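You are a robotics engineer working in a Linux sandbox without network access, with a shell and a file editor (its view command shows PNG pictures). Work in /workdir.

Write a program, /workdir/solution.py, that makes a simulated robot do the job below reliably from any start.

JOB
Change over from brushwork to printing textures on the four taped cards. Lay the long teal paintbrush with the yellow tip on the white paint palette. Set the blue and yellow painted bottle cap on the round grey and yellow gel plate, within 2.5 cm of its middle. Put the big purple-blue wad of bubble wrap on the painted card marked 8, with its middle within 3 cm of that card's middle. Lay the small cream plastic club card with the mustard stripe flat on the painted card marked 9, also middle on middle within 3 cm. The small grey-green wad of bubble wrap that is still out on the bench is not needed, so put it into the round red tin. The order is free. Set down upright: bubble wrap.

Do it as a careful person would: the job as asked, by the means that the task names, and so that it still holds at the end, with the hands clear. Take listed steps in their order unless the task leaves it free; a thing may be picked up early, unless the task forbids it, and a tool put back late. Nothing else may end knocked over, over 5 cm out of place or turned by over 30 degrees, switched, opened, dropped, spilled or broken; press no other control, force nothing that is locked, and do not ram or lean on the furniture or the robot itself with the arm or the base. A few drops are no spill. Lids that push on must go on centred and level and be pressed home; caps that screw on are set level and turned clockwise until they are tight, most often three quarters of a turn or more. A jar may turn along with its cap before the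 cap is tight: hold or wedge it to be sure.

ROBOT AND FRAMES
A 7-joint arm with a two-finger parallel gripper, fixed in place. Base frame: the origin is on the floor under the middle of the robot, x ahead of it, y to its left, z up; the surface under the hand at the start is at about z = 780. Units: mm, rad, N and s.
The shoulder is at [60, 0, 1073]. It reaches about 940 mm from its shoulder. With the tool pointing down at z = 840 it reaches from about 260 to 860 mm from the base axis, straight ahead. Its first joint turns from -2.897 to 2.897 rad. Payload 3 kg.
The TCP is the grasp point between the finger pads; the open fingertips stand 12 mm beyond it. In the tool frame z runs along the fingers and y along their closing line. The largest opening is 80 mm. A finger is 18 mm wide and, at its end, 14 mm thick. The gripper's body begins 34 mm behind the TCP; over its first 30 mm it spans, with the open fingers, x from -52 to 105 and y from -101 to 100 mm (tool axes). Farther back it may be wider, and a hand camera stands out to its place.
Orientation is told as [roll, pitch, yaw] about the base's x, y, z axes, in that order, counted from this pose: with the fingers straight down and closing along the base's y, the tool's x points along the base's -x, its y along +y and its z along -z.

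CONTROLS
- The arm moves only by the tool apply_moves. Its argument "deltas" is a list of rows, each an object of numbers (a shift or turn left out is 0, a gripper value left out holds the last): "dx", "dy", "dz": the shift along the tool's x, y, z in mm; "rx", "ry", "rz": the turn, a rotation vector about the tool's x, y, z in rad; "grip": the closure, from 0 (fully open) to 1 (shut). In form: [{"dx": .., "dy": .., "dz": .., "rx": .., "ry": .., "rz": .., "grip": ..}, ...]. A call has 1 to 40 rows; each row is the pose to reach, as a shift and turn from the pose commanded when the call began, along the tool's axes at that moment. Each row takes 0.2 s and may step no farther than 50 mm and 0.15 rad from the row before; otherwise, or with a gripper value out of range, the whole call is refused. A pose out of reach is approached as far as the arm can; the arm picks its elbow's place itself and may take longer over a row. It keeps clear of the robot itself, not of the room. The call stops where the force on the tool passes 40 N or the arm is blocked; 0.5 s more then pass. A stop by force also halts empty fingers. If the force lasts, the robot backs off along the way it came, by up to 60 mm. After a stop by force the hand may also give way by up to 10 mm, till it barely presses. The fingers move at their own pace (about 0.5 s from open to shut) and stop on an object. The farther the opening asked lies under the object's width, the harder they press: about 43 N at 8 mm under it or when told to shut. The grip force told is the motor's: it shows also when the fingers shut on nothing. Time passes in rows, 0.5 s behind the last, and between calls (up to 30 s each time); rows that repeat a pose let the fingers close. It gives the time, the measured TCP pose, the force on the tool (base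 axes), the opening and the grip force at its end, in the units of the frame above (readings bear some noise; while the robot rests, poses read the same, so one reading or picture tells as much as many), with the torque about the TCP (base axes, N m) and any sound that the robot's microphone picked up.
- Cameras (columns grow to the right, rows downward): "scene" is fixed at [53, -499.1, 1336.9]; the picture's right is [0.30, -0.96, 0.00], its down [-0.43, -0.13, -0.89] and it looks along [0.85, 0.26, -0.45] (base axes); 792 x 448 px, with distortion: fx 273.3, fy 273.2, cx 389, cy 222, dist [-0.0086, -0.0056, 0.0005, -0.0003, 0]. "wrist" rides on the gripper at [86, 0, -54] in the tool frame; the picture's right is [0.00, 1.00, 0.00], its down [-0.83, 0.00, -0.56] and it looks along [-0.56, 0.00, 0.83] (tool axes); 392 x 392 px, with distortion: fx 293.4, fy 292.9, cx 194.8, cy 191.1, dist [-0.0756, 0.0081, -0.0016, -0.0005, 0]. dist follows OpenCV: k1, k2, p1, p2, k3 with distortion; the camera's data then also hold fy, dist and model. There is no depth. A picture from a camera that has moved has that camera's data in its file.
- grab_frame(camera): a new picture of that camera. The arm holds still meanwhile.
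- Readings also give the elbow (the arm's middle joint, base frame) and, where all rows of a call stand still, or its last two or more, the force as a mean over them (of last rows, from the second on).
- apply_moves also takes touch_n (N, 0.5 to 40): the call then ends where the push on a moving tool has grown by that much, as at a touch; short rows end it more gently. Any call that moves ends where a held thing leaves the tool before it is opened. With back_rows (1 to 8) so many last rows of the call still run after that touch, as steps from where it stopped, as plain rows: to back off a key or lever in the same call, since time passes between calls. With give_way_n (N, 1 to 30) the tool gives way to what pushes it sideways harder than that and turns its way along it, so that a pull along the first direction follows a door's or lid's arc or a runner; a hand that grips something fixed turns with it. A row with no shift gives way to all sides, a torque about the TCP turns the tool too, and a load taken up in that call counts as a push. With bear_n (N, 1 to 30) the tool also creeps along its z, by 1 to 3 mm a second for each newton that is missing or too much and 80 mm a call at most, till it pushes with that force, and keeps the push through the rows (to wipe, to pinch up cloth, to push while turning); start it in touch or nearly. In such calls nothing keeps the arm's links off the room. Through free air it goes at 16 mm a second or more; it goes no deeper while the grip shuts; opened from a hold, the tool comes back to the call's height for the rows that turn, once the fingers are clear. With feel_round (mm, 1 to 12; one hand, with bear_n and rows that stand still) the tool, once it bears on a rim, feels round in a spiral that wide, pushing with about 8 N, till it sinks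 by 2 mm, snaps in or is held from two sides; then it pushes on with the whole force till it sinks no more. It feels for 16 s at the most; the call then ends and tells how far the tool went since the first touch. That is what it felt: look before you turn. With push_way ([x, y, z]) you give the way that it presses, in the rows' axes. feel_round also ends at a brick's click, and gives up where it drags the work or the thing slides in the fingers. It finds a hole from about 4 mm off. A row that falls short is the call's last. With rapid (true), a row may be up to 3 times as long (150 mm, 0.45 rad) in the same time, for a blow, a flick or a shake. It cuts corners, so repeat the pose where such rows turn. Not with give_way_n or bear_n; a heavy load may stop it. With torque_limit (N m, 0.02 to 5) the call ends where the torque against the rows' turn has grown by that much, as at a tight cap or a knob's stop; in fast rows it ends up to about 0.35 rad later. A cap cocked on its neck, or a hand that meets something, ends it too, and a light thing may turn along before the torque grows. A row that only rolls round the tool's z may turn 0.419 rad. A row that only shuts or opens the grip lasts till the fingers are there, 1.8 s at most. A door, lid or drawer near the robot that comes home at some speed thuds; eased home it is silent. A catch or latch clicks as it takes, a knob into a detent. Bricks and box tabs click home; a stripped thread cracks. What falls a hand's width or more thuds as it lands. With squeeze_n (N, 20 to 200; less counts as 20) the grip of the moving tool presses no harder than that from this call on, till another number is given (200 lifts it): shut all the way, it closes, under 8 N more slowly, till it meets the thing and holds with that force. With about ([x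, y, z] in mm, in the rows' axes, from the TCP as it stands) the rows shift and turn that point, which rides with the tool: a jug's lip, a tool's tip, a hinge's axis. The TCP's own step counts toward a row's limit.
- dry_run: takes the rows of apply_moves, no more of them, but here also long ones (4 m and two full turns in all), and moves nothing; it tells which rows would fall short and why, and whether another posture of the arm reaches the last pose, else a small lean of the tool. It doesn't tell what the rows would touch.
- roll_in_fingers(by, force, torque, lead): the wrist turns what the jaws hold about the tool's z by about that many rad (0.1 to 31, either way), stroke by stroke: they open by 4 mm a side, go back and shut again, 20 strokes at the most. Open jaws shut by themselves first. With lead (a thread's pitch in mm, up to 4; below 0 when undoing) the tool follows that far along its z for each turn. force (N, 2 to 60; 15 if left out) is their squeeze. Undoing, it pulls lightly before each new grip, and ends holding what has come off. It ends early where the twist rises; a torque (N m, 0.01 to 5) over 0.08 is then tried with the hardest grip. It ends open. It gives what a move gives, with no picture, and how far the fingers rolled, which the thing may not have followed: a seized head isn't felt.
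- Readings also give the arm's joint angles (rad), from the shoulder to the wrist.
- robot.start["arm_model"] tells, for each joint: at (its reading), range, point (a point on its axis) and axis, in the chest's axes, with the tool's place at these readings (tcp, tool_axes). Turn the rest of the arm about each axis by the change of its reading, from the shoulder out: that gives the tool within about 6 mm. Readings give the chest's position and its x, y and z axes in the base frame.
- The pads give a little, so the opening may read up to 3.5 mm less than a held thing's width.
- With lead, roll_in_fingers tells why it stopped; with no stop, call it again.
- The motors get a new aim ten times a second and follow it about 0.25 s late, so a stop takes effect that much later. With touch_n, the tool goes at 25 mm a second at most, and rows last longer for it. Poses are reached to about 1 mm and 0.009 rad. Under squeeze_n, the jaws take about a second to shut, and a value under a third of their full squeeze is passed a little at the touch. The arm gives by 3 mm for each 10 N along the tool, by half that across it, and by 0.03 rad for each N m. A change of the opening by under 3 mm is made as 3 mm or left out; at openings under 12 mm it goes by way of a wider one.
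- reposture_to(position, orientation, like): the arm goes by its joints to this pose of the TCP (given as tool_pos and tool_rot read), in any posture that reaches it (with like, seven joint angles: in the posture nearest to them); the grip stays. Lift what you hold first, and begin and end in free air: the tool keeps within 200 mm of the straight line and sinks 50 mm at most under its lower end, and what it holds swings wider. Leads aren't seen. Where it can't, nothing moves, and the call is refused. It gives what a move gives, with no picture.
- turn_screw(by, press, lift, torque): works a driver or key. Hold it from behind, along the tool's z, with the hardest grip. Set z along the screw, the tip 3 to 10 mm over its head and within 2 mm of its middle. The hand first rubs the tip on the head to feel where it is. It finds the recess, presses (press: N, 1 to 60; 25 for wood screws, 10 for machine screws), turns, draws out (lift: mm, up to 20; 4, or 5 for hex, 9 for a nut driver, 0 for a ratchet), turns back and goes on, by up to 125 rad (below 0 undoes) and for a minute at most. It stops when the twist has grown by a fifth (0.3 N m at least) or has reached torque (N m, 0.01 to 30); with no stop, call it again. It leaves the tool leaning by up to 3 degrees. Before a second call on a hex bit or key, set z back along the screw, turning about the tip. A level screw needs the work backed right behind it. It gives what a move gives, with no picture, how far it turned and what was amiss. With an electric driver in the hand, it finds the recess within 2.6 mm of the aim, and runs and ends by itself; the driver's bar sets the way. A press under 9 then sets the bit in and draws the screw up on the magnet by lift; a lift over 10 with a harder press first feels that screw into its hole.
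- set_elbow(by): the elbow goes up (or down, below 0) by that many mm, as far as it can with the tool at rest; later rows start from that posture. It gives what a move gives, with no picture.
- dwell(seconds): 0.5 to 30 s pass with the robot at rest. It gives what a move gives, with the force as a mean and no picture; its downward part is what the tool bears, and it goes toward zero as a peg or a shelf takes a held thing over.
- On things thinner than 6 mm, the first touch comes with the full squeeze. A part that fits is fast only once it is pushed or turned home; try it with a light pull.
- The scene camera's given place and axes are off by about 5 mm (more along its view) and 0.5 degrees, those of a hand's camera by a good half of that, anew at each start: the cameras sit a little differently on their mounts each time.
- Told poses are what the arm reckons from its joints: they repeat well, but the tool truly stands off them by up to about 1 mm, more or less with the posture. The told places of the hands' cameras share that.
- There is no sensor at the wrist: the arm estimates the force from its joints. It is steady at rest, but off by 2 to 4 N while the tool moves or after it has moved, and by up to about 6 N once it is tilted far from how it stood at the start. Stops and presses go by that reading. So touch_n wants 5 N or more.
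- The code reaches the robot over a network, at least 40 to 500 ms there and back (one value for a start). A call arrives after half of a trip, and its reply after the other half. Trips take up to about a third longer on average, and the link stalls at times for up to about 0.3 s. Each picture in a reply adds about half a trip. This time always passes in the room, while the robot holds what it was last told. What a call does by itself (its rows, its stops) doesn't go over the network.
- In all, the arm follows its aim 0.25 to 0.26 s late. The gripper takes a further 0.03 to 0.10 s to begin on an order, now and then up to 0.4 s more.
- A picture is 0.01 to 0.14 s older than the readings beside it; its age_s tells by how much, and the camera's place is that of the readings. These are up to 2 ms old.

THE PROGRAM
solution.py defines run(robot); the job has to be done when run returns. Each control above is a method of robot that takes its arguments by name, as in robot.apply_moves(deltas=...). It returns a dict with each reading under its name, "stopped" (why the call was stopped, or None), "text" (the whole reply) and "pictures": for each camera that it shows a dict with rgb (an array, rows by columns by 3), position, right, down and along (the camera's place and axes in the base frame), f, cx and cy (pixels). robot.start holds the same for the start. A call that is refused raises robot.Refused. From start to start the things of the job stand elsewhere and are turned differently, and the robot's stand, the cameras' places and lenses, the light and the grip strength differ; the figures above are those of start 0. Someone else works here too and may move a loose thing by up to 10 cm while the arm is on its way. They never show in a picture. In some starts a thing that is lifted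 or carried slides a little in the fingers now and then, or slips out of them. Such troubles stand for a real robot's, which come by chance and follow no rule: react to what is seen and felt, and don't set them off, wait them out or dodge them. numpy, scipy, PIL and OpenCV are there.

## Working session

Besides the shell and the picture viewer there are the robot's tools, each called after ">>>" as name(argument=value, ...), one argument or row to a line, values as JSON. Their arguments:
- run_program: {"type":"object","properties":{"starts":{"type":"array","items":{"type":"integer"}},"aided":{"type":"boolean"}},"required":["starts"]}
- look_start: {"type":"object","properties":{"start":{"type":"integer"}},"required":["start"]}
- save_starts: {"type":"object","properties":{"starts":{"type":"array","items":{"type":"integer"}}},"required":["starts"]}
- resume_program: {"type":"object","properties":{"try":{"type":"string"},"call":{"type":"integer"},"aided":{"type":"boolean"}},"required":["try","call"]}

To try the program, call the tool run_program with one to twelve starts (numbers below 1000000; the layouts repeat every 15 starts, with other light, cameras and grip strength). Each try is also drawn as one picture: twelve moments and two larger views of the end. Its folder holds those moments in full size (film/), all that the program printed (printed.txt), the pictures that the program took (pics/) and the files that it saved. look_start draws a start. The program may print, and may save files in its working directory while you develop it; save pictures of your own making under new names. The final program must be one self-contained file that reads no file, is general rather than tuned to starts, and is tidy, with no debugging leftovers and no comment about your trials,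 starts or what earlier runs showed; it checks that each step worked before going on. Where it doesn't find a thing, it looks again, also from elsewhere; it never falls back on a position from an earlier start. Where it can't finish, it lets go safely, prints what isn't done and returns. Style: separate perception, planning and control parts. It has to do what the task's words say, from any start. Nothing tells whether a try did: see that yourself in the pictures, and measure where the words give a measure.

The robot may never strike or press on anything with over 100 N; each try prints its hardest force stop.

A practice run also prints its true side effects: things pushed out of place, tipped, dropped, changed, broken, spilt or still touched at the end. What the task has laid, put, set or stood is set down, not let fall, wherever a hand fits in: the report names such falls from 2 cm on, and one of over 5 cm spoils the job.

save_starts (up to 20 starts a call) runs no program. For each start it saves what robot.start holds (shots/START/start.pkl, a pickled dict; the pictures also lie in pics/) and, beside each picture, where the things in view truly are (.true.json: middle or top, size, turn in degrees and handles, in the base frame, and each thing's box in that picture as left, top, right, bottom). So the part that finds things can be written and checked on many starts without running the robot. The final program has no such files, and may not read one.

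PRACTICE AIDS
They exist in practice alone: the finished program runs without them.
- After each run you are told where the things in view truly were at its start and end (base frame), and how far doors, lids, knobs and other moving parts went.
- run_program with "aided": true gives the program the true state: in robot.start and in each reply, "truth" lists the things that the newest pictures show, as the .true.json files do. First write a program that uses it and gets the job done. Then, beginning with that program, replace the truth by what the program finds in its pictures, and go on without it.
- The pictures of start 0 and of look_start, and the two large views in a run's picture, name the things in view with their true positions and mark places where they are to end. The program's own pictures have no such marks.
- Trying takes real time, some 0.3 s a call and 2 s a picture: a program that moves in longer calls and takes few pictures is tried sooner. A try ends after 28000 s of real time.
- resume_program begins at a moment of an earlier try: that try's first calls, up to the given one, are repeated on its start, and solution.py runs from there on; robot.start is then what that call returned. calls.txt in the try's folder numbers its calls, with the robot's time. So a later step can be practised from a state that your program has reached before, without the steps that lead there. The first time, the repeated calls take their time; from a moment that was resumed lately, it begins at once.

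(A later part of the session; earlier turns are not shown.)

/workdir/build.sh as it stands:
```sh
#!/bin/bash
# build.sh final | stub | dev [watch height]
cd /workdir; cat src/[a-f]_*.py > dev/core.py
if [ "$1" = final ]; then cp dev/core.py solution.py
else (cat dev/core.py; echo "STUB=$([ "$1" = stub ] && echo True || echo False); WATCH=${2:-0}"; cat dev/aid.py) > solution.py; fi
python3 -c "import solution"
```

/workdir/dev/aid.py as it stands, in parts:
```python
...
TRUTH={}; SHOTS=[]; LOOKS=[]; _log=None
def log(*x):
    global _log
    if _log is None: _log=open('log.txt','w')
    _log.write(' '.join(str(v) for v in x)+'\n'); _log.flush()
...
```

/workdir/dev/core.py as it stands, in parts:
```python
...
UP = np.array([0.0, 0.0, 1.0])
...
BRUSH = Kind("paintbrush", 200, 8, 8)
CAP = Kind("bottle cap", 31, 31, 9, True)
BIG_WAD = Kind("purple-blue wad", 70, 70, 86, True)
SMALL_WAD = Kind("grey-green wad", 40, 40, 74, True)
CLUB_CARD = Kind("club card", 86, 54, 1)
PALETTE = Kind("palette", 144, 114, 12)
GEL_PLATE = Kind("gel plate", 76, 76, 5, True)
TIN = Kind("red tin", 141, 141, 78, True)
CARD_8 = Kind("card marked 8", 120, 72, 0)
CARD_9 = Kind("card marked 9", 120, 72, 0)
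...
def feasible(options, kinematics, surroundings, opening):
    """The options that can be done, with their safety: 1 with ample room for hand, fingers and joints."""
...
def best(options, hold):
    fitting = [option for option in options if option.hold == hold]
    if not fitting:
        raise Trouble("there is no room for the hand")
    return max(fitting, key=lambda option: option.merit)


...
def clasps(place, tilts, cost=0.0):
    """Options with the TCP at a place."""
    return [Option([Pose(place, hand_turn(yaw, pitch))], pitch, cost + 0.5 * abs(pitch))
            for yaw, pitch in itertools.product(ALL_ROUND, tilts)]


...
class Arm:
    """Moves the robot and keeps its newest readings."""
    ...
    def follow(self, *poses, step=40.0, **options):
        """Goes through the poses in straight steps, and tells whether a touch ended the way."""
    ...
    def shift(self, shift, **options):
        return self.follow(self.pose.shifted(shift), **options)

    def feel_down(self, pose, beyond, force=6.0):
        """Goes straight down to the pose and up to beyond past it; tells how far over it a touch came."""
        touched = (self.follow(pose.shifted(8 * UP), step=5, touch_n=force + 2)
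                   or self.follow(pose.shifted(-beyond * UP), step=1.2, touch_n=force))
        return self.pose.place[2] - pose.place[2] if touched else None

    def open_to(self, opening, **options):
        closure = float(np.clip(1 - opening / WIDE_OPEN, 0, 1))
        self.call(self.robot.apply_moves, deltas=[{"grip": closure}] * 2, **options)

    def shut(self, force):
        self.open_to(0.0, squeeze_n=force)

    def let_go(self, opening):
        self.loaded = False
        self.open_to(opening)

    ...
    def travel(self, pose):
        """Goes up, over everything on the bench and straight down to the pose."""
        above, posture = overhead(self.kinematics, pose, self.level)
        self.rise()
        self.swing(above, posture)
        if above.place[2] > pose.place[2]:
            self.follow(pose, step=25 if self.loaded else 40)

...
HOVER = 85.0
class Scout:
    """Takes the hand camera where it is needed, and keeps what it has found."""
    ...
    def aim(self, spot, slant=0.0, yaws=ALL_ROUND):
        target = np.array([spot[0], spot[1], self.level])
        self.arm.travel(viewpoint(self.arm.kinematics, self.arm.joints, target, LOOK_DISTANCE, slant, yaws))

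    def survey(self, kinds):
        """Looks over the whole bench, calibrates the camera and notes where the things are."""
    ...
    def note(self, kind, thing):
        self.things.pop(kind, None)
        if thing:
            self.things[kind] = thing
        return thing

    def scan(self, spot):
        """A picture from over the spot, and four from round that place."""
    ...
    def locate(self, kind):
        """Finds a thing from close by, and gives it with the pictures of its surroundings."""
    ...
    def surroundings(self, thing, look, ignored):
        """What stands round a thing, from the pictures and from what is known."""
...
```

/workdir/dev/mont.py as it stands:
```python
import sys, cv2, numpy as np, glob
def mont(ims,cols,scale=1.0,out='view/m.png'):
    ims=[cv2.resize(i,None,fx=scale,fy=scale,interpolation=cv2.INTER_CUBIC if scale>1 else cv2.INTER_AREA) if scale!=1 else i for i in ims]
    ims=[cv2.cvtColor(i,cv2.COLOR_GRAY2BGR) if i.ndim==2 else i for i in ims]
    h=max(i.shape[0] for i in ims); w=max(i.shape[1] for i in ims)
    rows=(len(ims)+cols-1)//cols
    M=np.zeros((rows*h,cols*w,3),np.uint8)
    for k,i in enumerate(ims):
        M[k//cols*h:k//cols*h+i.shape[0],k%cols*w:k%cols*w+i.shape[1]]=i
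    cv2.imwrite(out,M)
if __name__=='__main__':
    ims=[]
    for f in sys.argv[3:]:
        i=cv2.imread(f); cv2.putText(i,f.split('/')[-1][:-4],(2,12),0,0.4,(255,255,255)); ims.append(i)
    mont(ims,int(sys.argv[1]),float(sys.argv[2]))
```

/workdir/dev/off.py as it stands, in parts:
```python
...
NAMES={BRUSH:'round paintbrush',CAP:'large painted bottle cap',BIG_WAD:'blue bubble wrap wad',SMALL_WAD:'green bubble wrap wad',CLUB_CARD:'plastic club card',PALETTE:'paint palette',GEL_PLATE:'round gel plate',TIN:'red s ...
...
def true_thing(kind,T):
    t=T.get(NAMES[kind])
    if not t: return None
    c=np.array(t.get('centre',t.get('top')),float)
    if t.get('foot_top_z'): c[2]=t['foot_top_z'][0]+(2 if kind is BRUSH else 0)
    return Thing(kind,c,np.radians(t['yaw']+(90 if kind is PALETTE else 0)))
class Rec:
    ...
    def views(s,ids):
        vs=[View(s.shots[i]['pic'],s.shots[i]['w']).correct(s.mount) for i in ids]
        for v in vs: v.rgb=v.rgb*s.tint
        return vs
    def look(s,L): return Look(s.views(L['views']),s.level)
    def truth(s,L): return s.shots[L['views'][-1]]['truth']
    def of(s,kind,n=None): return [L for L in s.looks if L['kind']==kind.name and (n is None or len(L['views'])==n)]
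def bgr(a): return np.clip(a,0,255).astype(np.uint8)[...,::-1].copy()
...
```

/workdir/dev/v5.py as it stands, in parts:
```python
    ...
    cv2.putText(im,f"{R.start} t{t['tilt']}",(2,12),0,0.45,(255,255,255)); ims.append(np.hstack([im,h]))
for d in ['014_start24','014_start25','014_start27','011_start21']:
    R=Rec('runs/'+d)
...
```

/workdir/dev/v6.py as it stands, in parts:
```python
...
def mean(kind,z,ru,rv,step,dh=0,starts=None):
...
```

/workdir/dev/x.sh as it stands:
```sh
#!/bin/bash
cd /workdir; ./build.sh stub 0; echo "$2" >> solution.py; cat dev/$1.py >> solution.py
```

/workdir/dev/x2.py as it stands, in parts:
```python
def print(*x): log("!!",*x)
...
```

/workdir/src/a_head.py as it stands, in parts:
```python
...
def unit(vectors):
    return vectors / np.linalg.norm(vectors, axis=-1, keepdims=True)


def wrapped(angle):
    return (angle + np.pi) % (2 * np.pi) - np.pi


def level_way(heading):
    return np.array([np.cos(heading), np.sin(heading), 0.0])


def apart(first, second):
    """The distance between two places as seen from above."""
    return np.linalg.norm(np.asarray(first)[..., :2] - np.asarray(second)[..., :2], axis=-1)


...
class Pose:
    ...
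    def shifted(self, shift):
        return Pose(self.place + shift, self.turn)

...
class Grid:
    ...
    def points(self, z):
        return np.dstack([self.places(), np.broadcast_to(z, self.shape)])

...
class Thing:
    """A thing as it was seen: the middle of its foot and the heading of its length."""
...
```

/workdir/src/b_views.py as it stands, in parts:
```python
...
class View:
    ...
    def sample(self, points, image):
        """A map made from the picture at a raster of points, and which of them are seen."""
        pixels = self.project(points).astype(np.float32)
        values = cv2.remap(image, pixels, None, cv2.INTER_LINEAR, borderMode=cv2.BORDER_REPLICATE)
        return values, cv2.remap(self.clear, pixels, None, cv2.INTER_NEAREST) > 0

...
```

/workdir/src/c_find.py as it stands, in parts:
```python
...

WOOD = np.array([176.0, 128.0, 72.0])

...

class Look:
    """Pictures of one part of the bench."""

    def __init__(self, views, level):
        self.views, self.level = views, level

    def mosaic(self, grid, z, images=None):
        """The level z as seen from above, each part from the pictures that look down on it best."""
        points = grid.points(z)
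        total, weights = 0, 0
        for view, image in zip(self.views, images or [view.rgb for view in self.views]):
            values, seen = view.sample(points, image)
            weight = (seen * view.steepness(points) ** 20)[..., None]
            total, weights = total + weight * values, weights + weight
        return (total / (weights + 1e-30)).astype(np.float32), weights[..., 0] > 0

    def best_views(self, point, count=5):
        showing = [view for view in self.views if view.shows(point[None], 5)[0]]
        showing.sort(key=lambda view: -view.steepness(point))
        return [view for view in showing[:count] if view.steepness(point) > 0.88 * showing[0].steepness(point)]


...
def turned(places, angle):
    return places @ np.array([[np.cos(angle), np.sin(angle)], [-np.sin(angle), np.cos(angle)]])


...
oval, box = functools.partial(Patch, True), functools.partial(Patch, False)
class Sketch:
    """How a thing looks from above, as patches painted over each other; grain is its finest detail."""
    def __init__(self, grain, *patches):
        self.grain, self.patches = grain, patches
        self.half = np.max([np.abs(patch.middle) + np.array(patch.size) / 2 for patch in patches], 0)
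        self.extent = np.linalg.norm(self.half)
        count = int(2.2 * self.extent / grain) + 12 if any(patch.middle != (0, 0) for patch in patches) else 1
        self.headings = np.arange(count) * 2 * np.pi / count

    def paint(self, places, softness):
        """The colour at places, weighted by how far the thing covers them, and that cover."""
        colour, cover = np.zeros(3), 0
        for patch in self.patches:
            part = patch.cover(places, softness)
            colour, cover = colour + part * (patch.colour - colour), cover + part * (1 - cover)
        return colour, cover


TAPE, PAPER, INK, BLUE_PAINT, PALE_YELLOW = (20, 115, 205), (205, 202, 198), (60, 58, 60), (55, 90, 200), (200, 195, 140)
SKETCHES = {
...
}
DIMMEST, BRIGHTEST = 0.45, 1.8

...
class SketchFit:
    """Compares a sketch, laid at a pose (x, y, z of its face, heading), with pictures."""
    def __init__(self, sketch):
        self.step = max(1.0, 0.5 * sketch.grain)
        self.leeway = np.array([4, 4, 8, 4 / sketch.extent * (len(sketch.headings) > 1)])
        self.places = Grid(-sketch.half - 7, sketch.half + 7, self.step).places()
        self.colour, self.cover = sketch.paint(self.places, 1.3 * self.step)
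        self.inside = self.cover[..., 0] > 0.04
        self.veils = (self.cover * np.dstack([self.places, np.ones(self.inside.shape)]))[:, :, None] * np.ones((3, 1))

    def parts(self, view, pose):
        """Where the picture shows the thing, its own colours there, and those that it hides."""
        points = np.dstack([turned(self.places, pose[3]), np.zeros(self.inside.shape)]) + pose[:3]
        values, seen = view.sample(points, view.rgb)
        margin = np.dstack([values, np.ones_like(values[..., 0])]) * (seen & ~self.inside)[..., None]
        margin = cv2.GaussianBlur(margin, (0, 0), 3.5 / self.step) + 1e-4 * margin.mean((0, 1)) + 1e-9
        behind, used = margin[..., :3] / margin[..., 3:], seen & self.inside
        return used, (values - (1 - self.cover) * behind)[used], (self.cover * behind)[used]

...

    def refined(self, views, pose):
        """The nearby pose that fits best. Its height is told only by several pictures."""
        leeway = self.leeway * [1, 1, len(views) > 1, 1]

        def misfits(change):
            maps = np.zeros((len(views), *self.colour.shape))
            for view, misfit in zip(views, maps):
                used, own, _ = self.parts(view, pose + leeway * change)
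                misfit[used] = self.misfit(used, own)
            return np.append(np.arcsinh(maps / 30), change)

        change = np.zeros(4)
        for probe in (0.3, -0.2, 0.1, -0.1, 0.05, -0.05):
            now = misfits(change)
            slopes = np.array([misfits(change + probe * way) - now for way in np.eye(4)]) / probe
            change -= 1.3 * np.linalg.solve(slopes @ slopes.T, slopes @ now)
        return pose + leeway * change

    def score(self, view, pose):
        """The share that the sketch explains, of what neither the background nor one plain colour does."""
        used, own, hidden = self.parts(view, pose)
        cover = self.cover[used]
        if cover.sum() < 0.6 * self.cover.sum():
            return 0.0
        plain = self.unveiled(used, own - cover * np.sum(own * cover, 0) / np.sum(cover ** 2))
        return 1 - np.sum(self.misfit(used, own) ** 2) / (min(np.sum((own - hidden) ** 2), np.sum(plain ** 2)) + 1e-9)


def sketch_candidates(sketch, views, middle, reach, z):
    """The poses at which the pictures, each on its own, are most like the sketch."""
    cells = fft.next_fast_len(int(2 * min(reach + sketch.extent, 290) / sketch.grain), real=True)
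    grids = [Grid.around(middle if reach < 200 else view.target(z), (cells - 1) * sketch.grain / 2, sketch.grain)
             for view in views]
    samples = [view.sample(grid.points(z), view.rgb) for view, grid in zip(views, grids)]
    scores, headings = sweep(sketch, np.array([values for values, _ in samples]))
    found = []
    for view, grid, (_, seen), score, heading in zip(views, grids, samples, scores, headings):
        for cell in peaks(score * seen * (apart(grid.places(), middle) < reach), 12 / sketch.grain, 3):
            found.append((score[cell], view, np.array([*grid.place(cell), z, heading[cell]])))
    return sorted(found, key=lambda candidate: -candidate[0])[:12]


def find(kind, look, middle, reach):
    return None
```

```bash
cd /workdir; python3 - <<'E'
p='/workdir/src/c_find.py'; s=open(p).read()
i=s.index("TAPE, PAPER"); j=s.index("DIMMEST, BRIGHTEST =")
s=s[:i]+'''TEAL, TAPE, PAPER, INK = (55, 95, 130), (32, 128, 220), (205, 206, 204), (42, 42, 46)
BLUE_PAINT, PALE_YELLOW, ORANGE = (58, 100, 215), (205, 198, 130), (210, 160, 45)
SKETCHES = {
    BRUSH: Sketch(2, box(TEAL, (-23, 0), (154, 4)), oval(TEAL, (-5, 0), (118, 6)), box(TEAL, (32, 0), (44, 6)),
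                  box((162, 152, 150), (68, 0), (28, 4.5)), oval((195, 168, 75), (90, 0), (18, 7))),
    CAP: Sketch(2, oval((42, 43, 110), (0, 0), (30, 30)), oval((182, 172, 132), (-3, -3), (23, 14), -54)),
    CLUB_CARD: Sketch(3, box((195, 175, 135), (0, 0), (86, 54)), box((127, 100, 28), (30.8, 0), (24.4, 54)),
                      box((150, 132, 100), (-12, 13.5), (45, 5)), box((176, 156, 118), (-12, -11), (46, 22))),
    PALETTE: Sketch(4, box((182, 176, 189), (0, 0), (140, 111)),
                    *[oval((148, 143, 160), (along, -36), (25, 25)) for along in (-54, -27, 0, 27)],
                    oval((204, 192, 22), (53, -37), (27, 23)), oval((166, 110, 21), (-50, -41), (24, 8), 35),
                    oval((43, 43, 72), (-29, -42), (12, 8)), oval((74, 116, 80), (2, -42), (15, 7), 20),
                    oval((31, 107, 119), (25, 33), (24, 45), 9), oval((79, 92, 102), (-3, 19), (11, 24), -20)),
    GEL_PLATE: Sketch(3, oval((148, 133, 115), (0, 0), (74, 74)), oval(ORANGE, (-15, -20), (35, 21), -31),
                      oval(ORANGE, (-30, -4), (9, 19)), oval((209, 204, 87), (20, -13), (21, 32), -6),
                      oval((177, 152, 58), (-20, 14), (12, 19)), oval((20, 16, 39), (-1, 4), (14, 15)),
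                      oval((71, 60, 91), (-3, 19), (17, 11))),
    TIN: Sketch(4, oval((145, 98, 55), (0, 0), (164, 164)), oval((100, 35, 25), (0, 0), (141, 141)),
                oval((20, 12, 10), (0, 0), (137, 137)), oval((52, 42, 32), (0, 0), (90, 90))),
    CARD_8: Sketch(4, box(TAPE, (0, 1), (152, 108)), box(PAPER, (0, 1), (132, 89)),
                   oval(INK, (40.5, 2), (13, 12)), oval(INK, (40.5, -9), (14, 13)),
                   oval(PAPER, (40.5, 3), (6, 8)), oval(PAPER, (40.5, -10), (7, 9)),
                   box(PALE_YELLOW, (6, 33), (42, 15)), oval(BLUE_PAINT, (-19, 7), (65, 25), -41),
                   oval(BLUE_PAINT, (13, -24), (37, 17), -24), oval(BLUE_PAINT, (-40, -24), (22, 28)),
                   oval((82, 158, 220), (-22, -16), (56, 22), -25)),
    CARD_9: Sketch(4, box(TAPE, (-10, -1), (130, 92), 4), box(PAPER, (0, 1), (130, 71), 4),
                   oval(INK, (-22, 5), (15, 17)), oval(INK, (-20, -3), (7, 16), -30), oval(PAPER, (-22, 5), (6, 12)),
                   oval((165, 185, 210), (48, -37), (60, 22), 27), box(PALE_YELLOW, (-28, -28), (70, 15), 6),
                   oval(BLUE_PAINT, (38, -13), (42, 25), 24), oval((75, 115, 155), (9, -10), (50, 15), 33),
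                   oval(BLUE_PAINT, (-32, -12), (18, 8), 25)),
}
'''+s[j:]
i=s.index("def find(kind")
s=s[:i]+'''def find_flat(kind, look, middle, reach):
    """The best match of a kind's sketch in any one picture, then fitted to all pictures that agree."""
    sketch = SKETCHES[kind]
    fit, tried = SketchFit(sketch), []
    for likeness, view, pose in sketch_candidates(sketch, look.views, middle, reach, look.level + kind.height + 5):
        pose = fit.refined([view], pose)
        tried.append((likeness * fit.score(view, pose), pose))
    merit, pose = max(tried, key=lambda trial: trial[0], default=(0, None))
    if merit < 0.01:
        return None,0,0,0
    views = look.best_views(pose[:3])
    scores = [fit.score(view, fit.refined([view], pose)) for view in views]
    pose = fit.refined([view for view, score in zip(views, scores) if score >= 0.7 * max(scores)], pose)
    return Thing(kind, pose[:3] - kind.height * UP, pose[3]),merit,np.array([fit.score(view,pose) for view in views]),tried


def find(kind, look, middle, reach):
    return None
'''
open(p,'w').write(s)
E
cat > dev/w1.py <<'E'
exec(open('/workdir/dev/off.py').read())
cv2.setNumThreads(1)
mode=sys.argv[1]; kinds=[k for k in SKETCHES if any(a in k.name for a in sys.argv[2].split(','))]
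dirs=sorted(glob.glob('runs/01[014]*')); 
if len(sys.argv)>3: dirs=[d for d in dirs if d.split('start')[1] in sys.argv[3].split(',')]
for kind in kinds:
  rows=[]
  for d in dirs:
    R=Rec(d)
    Ls=R.of(kind,13)[:1] if mode=='s' else R.of(kind,5)[:1] if mode=='r' else R.of(kind,5)[-1:]
    for L in Ls:
        th=true_thing(kind,R.truth(L)); t0=time.process_time()
        f,merit,sc,tried=find_flat(kind,R.look(L),L['middle'],L['reach'] if mode=='s' else 130)
        if f is None or apart(f.foot,th.foot)>12: print('  MISS',kind.name,R.start,f and f.foot,merit,th.foot); continue
        riv=max([m for m,p in tried if apart(p,th.foot)>30],default=0)
        rows.append([merit,riv,np.sort(sc)[-2:].mean(),*turned(f.foot[:2]-th.foot[:2],-th.heading),f.foot[2]-th.foot[2],np.degrees(wrapped(f.heading-th.heading))*(kind is not TIN),time.process_time()-t0])
  rows=np.array(rows); print(mode,kind.name,len(rows),'merit rival score du dv dz dh t'); print(np.percentile(rows,[0,50,100],axis=0))
E
(python3 dev/w1.py r "brush,cap,club,palette,gel,tin,marked";python3 dev/w1.py e "brush,cap,club") > /tmp/r.txt & python3 dev/w1.py s "brush,cap,club,palette,gel,tin,marked" > /tmp/s.txt; wait; cat /tmp/r.txt /tmp/s.txt
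```

```text
r paintbrush 16 merit rival score du dv dz dh t
[[ 0.21  0.1   0.45 -3.06 -1.88 -6.93 -0.22  2.47]
 [ 0.28  0.15  0.58 -0.27 -0.14 -4.91 -0.12  2.73]
 [ 0.35  0.19  0.66  1.64  1.61 -1.23 -0.05  3.14]]
r bottle cap 16 merit rival score du dv dz dh t
[[ 0.44 -0.31  0.75 -1.61 -1.61 -4.34 -0.96  0.6 ]
 [ 0.57 -0.04  0.84 -0.36  0.21 -1.89  0.62  0.64]
 [ 0.61  0.04  0.87  1.2   1.53 -0.39  3.22  0.93]]
r club card 16 merit rival score du dv dz dh t
[[ 0.37 -0.03  0.67 -0.92 -1.19 -3.71 -0.59  0.83]
 [ 0.42  0.    0.77  0.23  0.31 -2.26  0.08  1.05]
 [ 0.49  0.    0.86  1.79  2.02 -0.66  0.34  1.6 ]]
r palette 16 merit rival score du dv dz dh t
[[ 0.25  0.01  0.55 -1.61 -1.07 -0.57 -0.33  1.54]
 [ 0.3   0.02  0.68 -0.55  0.36  1.53  0.07  2.11]
 [ 0.45  0.02  0.73  1.78  2.11  2.97  0.36  2.7 ]]
r gel plate 16 merit rival score du dv dz dh t
[[ 0.47 -0.24  0.75 -0.68 -1.23  2.04 -0.95  0.88]
 [ 0.55  0.02  0.82  0.05 -0.38  3.12 -0.13  1.01]
 [ 0.58  0.04  0.85  1.48  1.97  5.35  0.97  1.1 ]]
r red tin 16 merit rival score du dv dz dh t
[[ 0.2  -0.12  0.48 -1.36 -1.01 -3.01  0.    1.68]
 [ 0.31 -0.01  0.65  0.54  0.42 -0.43  0.    1.87]
 [ 0.38  0.    0.73  1.68  2.6   3.52  0.    2.37]]
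r card marked 8 16 merit rival score du dv dz dh t
[[ 0.54  0.02  0.84 -1.02 -1.27 -1.27 -0.29  1.54]
 [ 0.59  0.04  0.88 -0.17 -0.02  0.94 -0.18  1.64]
 [ 0.62  0.05  0.9   1.51  1.6   2.39 -0.06  2.48]]
r card marked 9 16 merit rival score du dv dz dh t
[[ 0.41  0.02  0.75 -1.73 -1.37 -3.96 -0.5   1.5 ]
 [ 0.46  0.03  0.78 -0.61 -0.09 -1.69  0.15  1.66]
 [ 0.51  0.05  0.8   0.77  2.02  0.16  1.12  2.41]]
  MISS paintbrush 18 [680.09 294.93 784.49] 0.13280124639817234 [724. 296. 794.]
e paintbrush 15 merit rival score du dv dz dh t
[[ 0.2   0.    0.42 -0.67 -1.44 -8.23 -0.48  3.18]
 [ 0.32  0.16  0.56  0.5  -0.06 -5.81 -0.05  3.56]
 [ 0.41  0.24  0.64  3.96  1.18 -3.05  0.53  4.22]]
e bottle cap 16 merit rival score du dv dz dh t
[[ 0.43 -0.18  0.7  -1.76 -1.55 -4.8  -0.51  0.68]
 [ 0.57  0.1   0.81 -0.02  0.39 -2.8   1.07  0.85]
 [ 0.64  0.15  0.86  0.89  1.67 -0.05  3.63  1.11]]
e club card 16 merit rival score du dv dz dh t
[[ 0.35  0.    0.6  -1.42 -1.8  -6.64 -0.44  0.75]
 [ 0.43  0.05  0.75 -0.35 -0.14 -3.69  0.15  1.2 ]
 [ 0.52  0.06  0.82  1.2   1.38 -0.58  0.83  1.33]]
  MISS paintbrush 17 [825.3  123.45 786.05] 0.2585978700639857 [632. 242. 782.]
  MISS paintbrush 18 [861.26 215.35 779.3 ] 0.286359368309629 [732. 142. 782.]
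  MISS paintbrush 21 [823.6  121.96 785.71] 0.22000536511733051 [632. 242. 782.]
  MISS paintbrush 28 [764.22 152.79 786.33] 0.26315376319350586 [632.  92. 782.]
  MISS paintbrush 29 [814.35 261.49 785.52] 0.31550693098322186 [682. 192. 782.]
s paintbrush 11 merit rival score du dv dz dh t
[[ 0.23  0.19  0.29 -1.94 -0.16 -4.47 -0.76  6.08]
 [ 0.31  0.22  0.52 -0.35  1.41 -2.91 -0.52  7.61]
 [ 0.36  0.27  0.61  2.5   3.06  3.31 -0.05  9.71]]
s bottle cap 16 merit rival score du dv dz dh t
[[ 0.43  0.16  0.38 -3.27 -3.53 -2.37 -0.69  1.96]
 [ 0.54  0.19  0.76  0.03  0.75  0.01  1.17  2.34]
 [ 0.58  0.22  0.82  1.19  2.62  6.05  3.96  3.33]]
s club card 16 merit rival score du dv dz dh t
[[  0.31   0.     0.05  -4.19  -4.95 -11.69  -0.9    1.43]
 [  0.41   0.11   0.48   0.8   -0.21 -10.02  -0.08   1.55]
 [  0.45   0.16   0.78   4.06   3.27  -0.75   1.99   1.68]]
s palette 16 merit rival score du dv dz dh t
[[ 0.24 -0.08  0.48 -4.39 -0.55 -0.23 -0.58  1.93]
 [ 0.37  0.03  0.67 -1.11  0.89  0.82  0.21  2.1 ]
 [ 0.44  0.04  0.71  0.89  2.36  3.56  0.38  2.61]]
s gel plate 16 merit rival score du dv dz dh t
[[ 0.48  0.02  0.69 -1.07 -2.24 -1.3  -1.04  2.06]
 [ 0.53  0.05  0.8   0.45 -0.73  0.64 -0.07  2.29]
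 [ 0.6   0.09  0.86  1.49  0.84  4.42  1.03  2.61]]
s red tin 16 merit rival score du dv dz dh t
[[ 0.12  0.    0.37 -2.26 -5.23 -2.32  0.    1.16]
 [ 0.23  0.    0.46  0.58  0.13  5.41  0.    1.57]
 [ 0.37  0.02  0.61  5.38  4.15  6.42  0.    1.71]]
s card marked 8 16 merit rival score du dv dz dh t
[[ 0.54  0.1   0.82 -2.72 -1.44 -0.65 -0.36  1.73]
 [ 0.59  0.12  0.86 -0.22 -0.48  0.29 -0.25  2.4 ]
 [ 0.62  0.12  0.89  1.6   1.5   2.05 -0.12  2.75]]
s card marked 9 16 merit rival score du dv dz dh t
[[ 0.42  0.    0.69 -2.96 -1.43 -1.81 -0.19  1.89]
 [ 0.48  0.04  0.77 -1.71 -0.15  0.64  0.33  2.2 ]
 [ 0.51  0.05  0.8   0.68  1.19  1.7   1.09  2.65]]
```

```bash
cd /workdir; python3 - <<'E'
p='/workdir/src/c_find.py'; s=open(p).read()
old=s[s.index("        margin = np.dstack([values, np.ones_like"):s.index("        return used, (values - (1 - self.cover)")]
s=s.replace(old,'''        margin = np.dstack([values, values ** 2, np.ones_like(values[..., 0])]) * (seen & ~self.inside)[..., None]
        margin = cv2.GaussianBlur(margin, (0, 0), 3.5 / self.step) + 1e-4 * margin.mean((0, 1)) + 1e-9
        mean = margin[..., :3] / margin[..., 6:]
        spread = np.sqrt(np.abs(margin[..., 3:6] / margin[..., 6:] - mean ** 2))
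        behind, used = np.clip(values, mean - spread, mean + spread), seen & self.inside
''')
open(p,'w').write(s)
E
(python3 dev/w1.py r "brush,cap,club,palette,tin";python3 dev/w1.py e "brush,cap,club") > /tmp/r.txt & python3 dev/w1.py s "brush,cap,club,palette,tin" > /tmp/s.txt; wait; cat /tmp/r.txt /tmp/s.txt
```

```text
r paintbrush 16 merit rival score du dv dz dh t
[[ 0.25 -0.59  0.55 -2.66 -1.87 -6.81 -0.15  2.65]
 [ 0.33 -0.33  0.7  -0.29 -0.11 -5.12 -0.04  3.09]
 [ 0.41  0.11  0.77  2.    1.6  -1.45  0.14  4.28]]
r bottle cap 16 merit rival score du dv dz dh t
[[ 0.43 -0.8   0.75 -1.61 -1.62 -4.7  -1.08  0.67]
 [ 0.56 -0.11  0.84 -0.34  0.2  -2.17  0.53  0.7 ]
 [ 0.61  0.03  0.87  1.21  1.53 -0.59  3.25  0.84]]
r club card 16 merit rival score du dv dz dh t
[[ 0.38 -1.01  0.7  -0.89 -1.22 -4.27 -0.63  0.84]
 [ 0.43  0.    0.79  0.27  0.27 -2.65  0.02  0.97]
 [ 0.5   0.    0.87  1.96  1.96 -0.91  0.29  1.54]]
r palette 16 merit rival score du dv dz dh t
[[ 0.17 -0.19  0.43 -1.62 -0.92 -1.13 -0.27  1.24]
 [ 0.28 -0.14  0.62  0.2   0.31  0.57  0.11  1.43]
 [ 0.42 -0.07  0.7   2.06  2.16  2.81  0.4   1.66]]
r red tin 16 merit rival score du dv dz dh t
[[ 0.21 -0.93  0.49 -1.35 -1.03 -3.02  0.    1.55]
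 [ 0.31 -0.18  0.66  0.39  0.42 -0.26  0.    1.77]
 [ 0.38  0.    0.74  1.57  2.55  2.64  0.    1.99]]
  MISS paintbrush 18 [679.99 294.88 784.23] 0.1628979141839291 [724. 296. 794.]
e paintbrush 15 merit rival score du dv dz dh t
[[ 0.25  0.12  0.53 -0.59 -1.44 -8.84 -0.44  2.45]
 [ 0.39  0.19  0.68  0.55 -0.1  -6.05 -0.08  2.59]
 [ 0.49  0.29  0.74  3.79  1.09 -3.4   0.51  2.92]]
e bottle cap 16 merit rival score du dv dz dh t
[[ 0.43 -0.33  0.69 -1.74 -1.54 -4.89 -0.23  0.62]
 [ 0.57  0.11  0.81  0.06  0.48 -3.24  0.87  0.65]
 [ 0.64  0.18  0.87  0.91  1.79 -0.55  3.11  0.74]]
e club card 16 merit rival score du dv dz dh t
[[ 0.39  0.    0.66 -1.42 -1.7  -6.94 -0.45  0.82]
 [ 0.46  0.05  0.78 -0.32 -0.12 -3.85  0.03  0.9 ]
 [ 0.54  0.06  0.83  1.2   1.52 -0.89  0.47  0.94]]
s paintbrush 16 merit rival score du dv dz dh t
[[ 0.25 -0.42 -0.99 -2.4  -2.7  -4.61 -1.31  5.96]
 [ 0.35  0.08  0.59 -0.43  1.14 -0.51 -0.36  6.51]
 [ 0.45  0.14  0.74  1.22  2.96  3.71  0.57  8.02]]
s bottle cap 16 merit rival score du dv dz dh t
[[ 0.43  0.17  0.28 -3.91 -1.67 -2.54 -0.65  1.82]
 [ 0.55  0.2   0.78 -0.18  0.94  0.12  1.46  1.94]
 [ 0.59  0.21  0.84  1.04  2.72  5.71  4.77  2.05]]
s club card 16 merit rival score du dv dz dh t
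[[  0.32   0.    -0.25  -4.11  -4.85 -11.69  -0.75   1.23]
 [  0.41   0.1    0.56   0.86  -0.64 -10.02  -0.12   1.34]
 [  0.46   0.16   0.79   3.77   3.24  -0.21   1.5    1.53]]
s palette 16 merit rival score du dv dz dh t
[[ 0.2  -0.1   0.47 -2.42 -0.63 -1.05 -0.62  1.59]
 [ 0.31  0.    0.55 -0.83  0.81  0.72  0.24  1.7 ]
 [ 0.41  0.    0.66  0.95  2.42  2.37  0.41  1.87]]
s red tin 16 merit rival score du dv dz dh t
[[ 0.12  0.    0.17 -1.94 -3.4  -2.64  0.    1.07]
 [ 0.22  0.    0.46  0.55  0.16  5.41  0.    1.22]
 [ 0.37  0.    0.62  5.38  4.06  6.64  0.    1.41]]
```

```bash
cd /workdir; cat > dev/v8.py <<'E'
exec(open('/workdir/dev/off.py').read())
R=Rec('runs/011_start18'); L=R.of(BRUSH,5)[-1]
mont([bgr(v.rgb) for v in R.views(L['views'])][:3],3)
print(L['middle'],R.truth(L)[NAMES[BRUSH]])
E
python3 dev/v8.py
```

```text
[725. 296. 794.] {'name': 'round paintbrush', 'centre': [724.0, 296.0, 798.0], 'size': [200.0, 8.0, 8.0], 'yaw': 1.0, 'tilt': 1, 'foot_top_z': [792.0, 803.0]}
```

View /workdir/view/m.png

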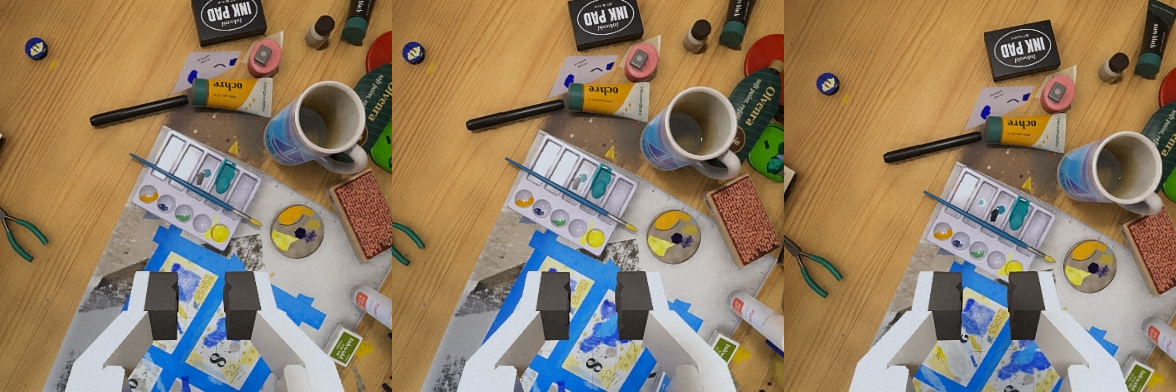

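```bash
cd /workdir; cat > dev/v8.py <<'E'
exec(open('/workdir/dev/off.py').read())
for d in ('011_start18','011_start21'):
  R=Rec('runs/'+d); L=R.of(BRUSH,5)[-1]; sk=SKETCHES[BRUSH]; fit=SketchFit(sk); look=R.look(L); th=true_thing(BRUSH,R.truth(L)); print(th)
  for n in (122,240):
    sk.headings=np.arange(n)*2*np.pi/n
    for c,v,p in sketch_candidates(sk,look.views,L['middle'],130,R.level+13)[:7]:
        q=fit.refined([v],p); print(n,look.views.index(v),round(c,2),p,q,round(fit.score(v,q),2))
  print([round(fit.score(v,fit.refined([v],np.array([*th.foot[:2],797,th.heading]))),2) for v in look.views])
E
python3 dev/v8.py
```

```text
Thing(kind=Kind(name='paintbrush', length=200, width=8, height=8, is_round=False), foot=array([724., 296., 794.]), heading=np.float64(0.017453292519943295))
122 4 0.43 [778.   215.   793.52   6.18] [779.43 215.94 793.52   6.15] -1.5
122 4 0.43 [818.   219.   793.52   6.13] [818.68 218.68 793.52   6.15] -2.07
122 1 0.42 [680.   295.   793.52   3.14] [680.1  295.31 793.52   3.14] 0.36
122 4 0.42 [724.   177.   793.52   1.7 ] [724.53 178.21 793.52   1.72] -6.28
122 3 0.42 [728.   297.   793.52   0.05] [728.12 297.44 793.52   0.04] 0.32
122 2 0.41 [726.   295.   793.52   0.  ] [725.84 295.56 793.52   0.02] 0.18
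122 3 0.41 [768.   215.   793.52   6.18] [770.93 215.39 793.52   6.16] 0.0
240 1 0.58 [726.   297.   793.52   0.03] [725.89 296.71 793.52   0.02] 0.5
240 4 0.54 [726.   297.   793.52   0.03] [725.99 296.88 793.52   0.03] 0.48
240 3 0.52 [728.   297.   793.52   0.03] [727.81 296.37 793.52   0.03] 0.54
240 0 0.51 [726.   297.   793.52   0.03] [725.8  296.47 793.52   0.03] 0.51
240 2 0.49 [726.   295.   793.52   0.03] [725.89 295.87 793.52   0.02] 0.2
240 3 0.44 [680.   295.   793.52   3.17] [680.08 295.09 793.52   3.18] 0.39
240 2 0.44 [680.   295.   793.52   3.17] [679.84 295.02 793.52   3.18] 0.43
[np.float64(0.52), np.float64(0.51), np.float64(0.2), np.float64(0.55), np.float64(0.49)]
Thing(kind=Kind(name='paintbrush', length=200, width=8, height=8, is_round=False), foot=array([626., 397., 795.]), heading=np.float64(0.017453292519943295))
122 1 0.49 [626.   394.   793.71   0.  ] [626.13 394.88 793.71   0.01] 0.46
122 2 0.48 [582.   394.   793.71   3.14] [582.39 394.3  793.71   3.13] 0.41
122 3 0.48 [628.   396.   793.71   0.  ] [627.73 395.8  793.71   0.01] 0.53
122 0 0.45 [628.   396.   793.71   0.  ] [627.73 395.58 793.71   0.01] 0.52
122 4 0.44 [628.   396.   793.71   0.  ] [627.88 395.71 793.71   0.01] 0.48
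122 1 0.44 [582.   394.   793.71   3.14] [582.11 394.36 793.71   3.13] 0.39
122 3 0.41 [684.   330.   793.71   0.1 ] [686.36 330.72 793.71   0.09] 0.0
240 1 0.49 [626.   394.   793.71   0.  ] [626.13 394.88 793.71   0.01] 0.46
240 2 0.48 [582.   394.   793.71   3.14] [582.39 394.3  793.71   3.13] 0.41
240 3 0.48 [628.   396.   793.71   0.  ] [627.73 395.8  793.71   0.01] 0.53
240 0 0.45 [628.   396.   793.71   0.  ] [627.73 395.58 793.71   0.01] 0.52
240 4 0.44 [628.   396.   793.71   0.  ] [627.88 395.71 793.71   0.01] 0.48
240 1 0.44 [582.   394.   793.71   3.14] [582.11 394.36 793.71   3.13] 0.39
240 3 0.41 [684.   330.   793.71   0.1 ] [686.38 330.69 793.71   0.08] 0.0
[np.float64(0.29), np.float64(0.31), np.float64(0.01), np.float64(0.31), np.float64(0.25)]
```

```bash
cd /workdir; python3 - <<'E'
p='/workdir/src/c_find.py'; s=open(p).read()
s=s.replace('''class Look:
''','''def vivid(rgb):
    """Colours with their hue stressed, since light and shade tell less about a thing."""
    rgb = np.asarray(rgb, np.float32)
    return VIV * rgb - (VIV-1)*rgb.mean(-1, keepdims=True)


class Look:
''',1)
s=s.replace("part * (patch.colour - colour)","part * (vivid(patch.colour) - colour)")
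s=s.replace("view.sample(points, view.rgb)\n        margin","view.sample(points, view.vivid)\n        margin").replace("view.sample(grid.points(z), view.rgb) for view, grid","view.sample(grid.points(z), view.vivid) for view, grid")
s=s.replace("int(2.2 * self.extent / grain) + 12","int(4 * self.extent / grain) + 8")
i=s.index("    def refined(self"); j=s.index("    def score(self")
s=s[:i]+'''    def refined(self, view, pose):
        """The nearby pose, at the same height, that fits a picture best."""
        def misfits(change):
            used, own, _ = self.parts(view, pose + change @ self.leeway)
            misfit = np.zeros(self.colour.shape)
            misfit[used] = self.misfit(used, own)
            return np.append(np.arcsinh(misfit / 40), change)

        change = np.zeros(3)
        for probe in (0.4, 0.3, 0.2, 0.15, 0.1, 0.1):
            slopes = np.array([misfits(change + probe * way) - misfits(change - probe * way) for way in np.eye(3)])
            change -= 2.6 * probe * np.linalg.solve(slopes @ slopes.T, slopes @ misfits(change))
        return pose + change @ self.leeway

'''+s[j:]
s=s.replace("np.array([4, 4, 8, 4 / sketch.extent * (len(sketch.headings) > 1)])","np.diag([4, 4, 0, 4 / sketch.extent * (len(sketch.headings) > 1)])[[0, 1, 3]]")
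i=s.index("def find_flat(")
s=s[:i]+'''def crossing(views, poses):
    """The one pose that pictures agree on: where their lines of sight to it cross."""
    poses = np.array(poses)
    rays = unit(poses[:, :3] - [view.place for view in views])
    across = np.eye(3) - rays[:, :, None] * rays[:, None]
    weak = np.diag([0, 0, 0.002])
    place = np.linalg.solve(across.sum(0) + weak, np.einsum("nij,nj->i", across, poses[:, :3]) + weak @ poses[0, :3])
    return np.append(place, poses[0, 3] + np.median(wrapped(poses[:, 3] - poses[0, 3])))


def agreed(fit, views, pose):
    """The pose fitted to all pictures that show the thing about as well as the best one."""
    for _ in range(2):
        poses = [fit.refined(view, pose) for view in views]
        scores = np.array([fit.score(view, pose) for view, pose in zip(views, poses)])
        good = np.flatnonzero(scores >= scores.max() - 0.15)
        pose = crossing([views[i] for i in good], [poses[i] for i in good])
    return pose


def find_flat(kind, look, middle, reach):
    """The best match of a kind's sketch in any one picture, then fitted to all pictures that agree."""
    sketch = SKETCHES[kind]
    fit, tried = SketchFit(sketch), []
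    for likeness, view, pose in sketch_candidates(sketch, look.views, middle, reach, look.level + kind.height + 5):
        pose = fit.refined(view, pose)
        tried.append((likeness * fit.score(view, pose), pose))
    merit, pose = max(tried, key=lambda trial: trial[0], default=(0, None))
    if merit < 0.01:
        return None,0,0,0
    views = look.best_views(pose[:3])
    pose = agreed(fit, views, pose)
    return Thing(kind, pose[:3] - kind.height * UP, pose[3]),merit,np.array([fit.score(view,pose) for view in views]),tried


def find(kind, look, middle, reach):
    return None
'''
s=s.replace("WOOD = np","import os; VIV=float(os.environ.get('VIV',2)); BL=float(os.environ.get('BL',0.8))\nWOOD = np",1)
open(p,'w').write(s)
p='/workdir/dev/off.py'; s=open(p).read()
s=s.replace("for v in vs: v.rgb=v.rgb*s.tint","for v in vs: v.rgb=v.rgb*s.tint; v.vivid=vivid(cv2.GaussianBlur(v.rgb,(0,0),BL))")
open(p,'w').write(s)
E
(VIV=1 python3 dev/w1.py e "brush";VIV=2 python3 dev/w1.py e "brush") > /tmp/r.txt & (VIV=3 python3 dev/w1.py e "brush";VIV=2 BL=1.2 python3 dev/w1.py e "brush") > /tmp/s.txt; wait; cat /tmp/r.txt /tmp/s.txt
```

```text
e paintbrush 16 merit rival score du dv dz dh t
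[[ 0.42  0.17  0.69 -0.2  -1.4  -7.16 -0.34  4.  ]
 [ 0.46  0.22  0.72  0.53  0.02 -4.59  0.03  4.26]
 [ 0.49  0.33  0.74  2.67  1.15 -1.47  0.54  4.6 ]]
e paintbrush 16 merit rival score du dv dz dh t
[[ 0.45 -2.72  0.79 -0.3  -1.42 -6.44 -0.34  4.11]
 [ 0.49  0.    0.81  0.49  0.01 -4.75  0.06  4.83]
 [ 0.54  0.4   0.85  2.58  1.12 -1.11  0.54  7.03]]
e paintbrush 16 merit rival score du dv dz dh t
[[ 0.46 -3.3   0.81 -0.36 -1.43 -6.8  -0.34  3.94]
 [ 0.51 -0.88  0.84  0.41  0.   -4.9   0.07  4.2 ]
 [ 0.56  0.43  0.88  2.46  1.1  -0.99  0.53  5.05]]
e paintbrush 16 merit rival score du dv dz dh t
[[ 0.41 -1.67  0.75 -0.57 -1.46 -6.41 -0.34  4.31]
 [ 0.47 -0.09  0.79  0.64  0.06 -4.81  0.07  4.68]
 [ 0.52  0.41  0.85  2.65  1.11 -1.04  0.52  6.48]]
```

```bash
cd /workdir; cat > dev/v8.py <<'E'
exec(open('/workdir/dev/off.py').read())
sk=SKETCHES[BRUSH]; fit=SketchFit(sk); out=[]
for d in sorted(glob.glob('runs/01[014]*')):
  R=Rec(d); L=R.of(BRUSH,5)[-1]; look=R.look(L); th=true_thing(BRUSH,R.truth(L))
  p=np.array([*th.foot[:2],797,th.heading]); q=p+np.append(-45*level_way(th.heading),np.pi)
  a=[fit.score(v,fit.refined(v,p)) for v in look.views]; b=[fit.score(v,fit.refined(v,q)) for v in look.views]
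  out.append((np.median(a),np.median(b)))
print(VIV,np.array(out).T)
E
VIV=1 python3 dev/v8.py & VIV=2 python3 dev/v8.py; wait
```

```text
1.0 [[0.7  0.69 0.68 0.68 0.69 0.7  0.67 0.69 0.69 0.68 0.57 0.71 0.68 0.69 0.69 0.67]
 [0.47 0.57 0.41 0.45 0.47 0.41 0.45 0.47 0.56 0.46 0.6  0.48 0.38 0.42 0.43 0.42]]
2.0 [[0.82 0.82 0.79 0.81 0.81 0.8  0.81 0.81 0.8  0.78 0.74 0.81 0.77 0.78 0.8  0.78]
 [0.54 0.67 0.53 0.51 0.53 0.5  0.52 0.51 0.67 0.56 0.64 0.51 0.48 0.45 0.52 0.47]]
```

```bash
cd /workdir; (python3 dev/w1.py r "brush,cap,club,palette,gel,tin,marked";python3 dev/w1.py e "cap,club") > /tmp/r.txt & python3 dev/w1.py s "brush,cap,club,palette,gel,tin,marked" > /tmp/s.txt; wait; cat /tmp/r.txt /tmp/s.txt
```

```text
r paintbrush 16 merit rival score du dv dz dh t
[[ 0.35 -0.93  0.62 -1.45 -1.81 -6.17 -0.13  3.81]
 [ 0.44 -0.72  0.74 -0.21 -0.15 -2.64  0.01  4.03]
 [ 0.5  -0.38  0.81  0.47  1.69 -1.34  0.09  4.55]]
r bottle cap 16 merit rival score du dv dz dh t
[[ 0.49 -2.18  0.82 -1.61 -1.7  -4.58 -0.3   0.82]
 [ 0.57 -0.43  0.86 -0.33  0.15 -2.42  0.87  1.01]
 [ 0.62  0.    0.88  1.07  1.62 -0.97  2.16  1.4 ]]
r club card 16 merit rival score du dv dz dh t
[[ 0.37 -1.42  0.71 -0.93 -1.14 -2.38 -0.17  1.29]
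 [ 0.45 -0.75  0.81  0.18  0.34 -0.53  0.3   1.49]
 [ 0.49  0.    0.87  2.12  2.15  1.3   0.47  1.87]]
r palette 16 merit rival score du dv dz dh t
[[ 0.32 -0.22  0.64 -1.01 -1.23 -6.09 -0.13  1.94]
 [ 0.41 -0.19  0.71  0.16 -0.01 -3.76  0.05  2.12]
 [ 0.52 -0.09  0.79  2.03  1.93 -1.69  0.23  2.96]]
r gel plate 16 merit rival score du dv dz dh t
[[ 0.59 -0.64  0.87 -0.76 -1.06 -6.37 -0.1   1.36]
 [ 0.62 -0.19  0.89  0.   -0.34 -2.25  0.51  1.4 ]
 [ 0.64 -0.1   0.9   1.29  2.01 -0.7   0.67  1.77]]
r red tin 16 merit rival score du dv dz dh t
[[  0.21  -1.33   0.46  -2.49  -1.13 -11.19   0.     2.46]
 [  0.31  -0.65   0.6   -0.68   0.14  -8.52   0.     2.56]
 [  0.36  -0.     0.66   0.75   1.85  -4.94   0.     2.98]]
r card marked 8 16 merit rival score du dv dz dh t
[[ 0.6  -0.22  0.9  -1.04 -1.2  -5.19 -0.31  2.27]
 [ 0.63 -0.18  0.92 -0.19  0.02 -1.28 -0.2   2.5 ]
 [ 0.66  0.08  0.93  1.3   1.65  2.15 -0.12  3.55]]
r card marked 9 16 merit rival score du dv dz dh t
[[ 0.5  -1.57  0.8  -1.83 -1.58 -3.58 -0.14  2.02]
 [ 0.53 -0.65  0.82 -0.58 -0.12 -1.21  0.04  2.24]
 [ 0.57 -0.37  0.84  0.62  1.68  0.88  0.15  2.95]]
e bottle cap 16 merit rival score du dv dz dh t
[[ 0.56 -0.23  0.77 -1.74 -1.68 -5.22 -0.31  1.  ]
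 [ 0.59  0.07  0.85  0.09  0.45 -2.56  0.97  1.03]
 [ 0.63  0.12  0.87  0.91  1.79  0.16  2.02  1.12]]
e club card 16 merit rival score du dv dz dh t
[[ 0.33 -2.31  0.67 -1.17 -1.57 -2.96 -1.13  1.34]
 [ 0.41 -0.06  0.74 -0.46 -0.14 -0.98  0.07  1.42]
 [ 0.48  0.04  0.83  0.9   1.52  0.37  0.51  2.33]]
s paintbrush 16 merit rival score du dv dz dh t
[[ 0.37 -0.75  0.6  -3.17 -1.56 -4.9  -0.36  9.15]
 [ 0.43 -0.25  0.7  -0.2   0.22 -3.33  0.04 10.25]
 [ 0.5   0.    0.8   0.84  1.49  3.31  0.35 16.8 ]]
s bottle cap 16 merit rival score du dv dz dh t
[[ 0.47  0.11  0.76 -0.87 -1.49 -3.5  -0.32  2.61]
 [ 0.58  0.2   0.84 -0.24  0.3  -1.66  1.11  2.72]
 [ 0.61  0.26  0.86  1.53  1.64  5.71  2.34  3.11]]
s club card 16 merit rival score du dv dz dh t
[[  0.24  -0.38   0.33  -4.1   -4.8  -11.69  -0.52   2.41]
 [  0.42   0.     0.5    0.83   0.42  -9.81   0.2    2.95]
 [  0.47   0.15   0.84   3.45   3.62   0.11   0.74   3.74]]
s palette 16 merit rival score du dv dz dh t
[[ 0.35 -0.2   0.65 -1.58 -1.2  -2.96 -0.02  2.51]
 [ 0.44  0.    0.71 -0.41  0.25 -2.11  0.23  2.8 ]
 [ 0.52  0.03  0.75  1.19  2.34 -0.88  0.48  4.74]]
s gel plate 16 merit rival score du dv dz dh t
[[ 0.57 -0.13  0.86 -1.06 -2.18 -2.04 -0.13  2.1 ]
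 [ 0.61 -0.    0.89  0.22 -0.41 -1.19  0.29  2.36]
 [ 0.65  0.02  0.92  1.42  1.56  4.42  0.43  3.96]]
s red tin 16 merit rival score du dv dz dh t
[[ 0.17  0.    0.34 -0.6  -2.61 -5.35  0.    1.5 ]
 [ 0.25  0.    0.51  1.11  0.32  5.48  0.    1.76]
 [ 0.38  0.02  0.65  5.37  3.3   6.64  0.    2.08]]
s card marked 8 16 merit rival score du dv dz dh t
[[ 0.61  0.14  0.89 -1.2  -1.18 -2.67 -0.37  2.24]
 [ 0.63  0.15  0.91 -0.03  0.01 -0.95 -0.28  2.42]
 [ 0.65  0.16  0.92  1.35  1.78  0.16 -0.14  3.9 ]]
s card marked 9 16 merit rival score du dv dz dh t
[[ 0.48 -1.51  0.74 -1.7  -1.53 -2.71 -0.06  2.19]
 [ 0.54 -0.7   0.81 -0.58 -0.44 -1.    0.03  2.77]
 [ 0.57  0.    0.84  0.66  1.2   3.52  0.14  3.83]]
```

```bash
cd /workdir
cat > dev/x3.py <<'E'

def print(*x): log("!!",*x)
def lay(arm,scout,kind,rng,dest):
    """dev: take the standing wad with a leaning hand and lay it down with its tip along a heading"""
    thing,look=scout.locate(kind); sur=scout.surroundings(thing,look,[kind]); op=80 if kind is BIG_WAD else 64
    place=np.array([*thing.foot[:2],780.+(56 if kind is BIG_WAD else 52)])
    opts=feasible(clasps(place,np.radians([-32])),arm.kinematics,sur,op); pose=max(opts,key=lambda o:o.merit).poses[0]
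    arm.open_to(op); arm.travel(pose.shifted(HOVER*UP)); arm.follow(pose,step=5,touch_n=6)
    for i in range(3): arm.shut(20)
    arm.loaded=True; arm.shift(80*UP,step=20)
    h=45 if kind is BIG_WAD else 30
    sur=scout.surroundings(Thing(kind,np.append(dest,780.)),scout.scan(dest),[kind])
    opts=feasible(clasps(np.array([*dest,780.+h]),np.radians([48])),arm.kinematics,sur,op); opts=[o for o in opts if o.safety>0.4] or opts
    pose=opts[rng.integers(len(opts))].poses[0]
    arm.travel(pose.shifted(HOVER*UP)); arm.feel_down(pose,10,force=5); arm.let_go(op); arm.shift(70*UP,step=14)
    print('laid',kind.name,'tip heading',np.degrees(np.arctan2(-pose.turn[1,2],-pose.turn[0,2])).round(),TRUTH[NAMES[kind]])
def shots(scout,kind):
    scout.arm.open_to(80); scout.note(kind,true_thing(kind)); th=scout.locate(kind)[0]
    for yaw in (-0.8,0.8):
        scout.aim(th.foot,0.6,np.arctan2(th.foot[1],th.foot[0])+np.array([yaw,yaw+np.pi])); find(kind,Look([scout.view()],scout.level),th.foot,100)
def _run(robot):
    arm=Arm(robot); scout=Scout(arm); rng=np.random.default_rng(int(abs(robot.start['tool_pos'][0])*10))
    scout.survey(list(NAMES))
    for kind in (BIG_WAD,SMALL_WAD):
        shots(scout,kind)
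        try: lay(arm,scout,kind,rng,true_thing(kind).foot[:2])
        except Trouble as e: print(e); arm.let_go(80)
        shots(scout,kind)
    scout.survey(list(NAMES))
E
dev/x.sh x3; python3 -c "import solution"
```

```text
(no output)
```

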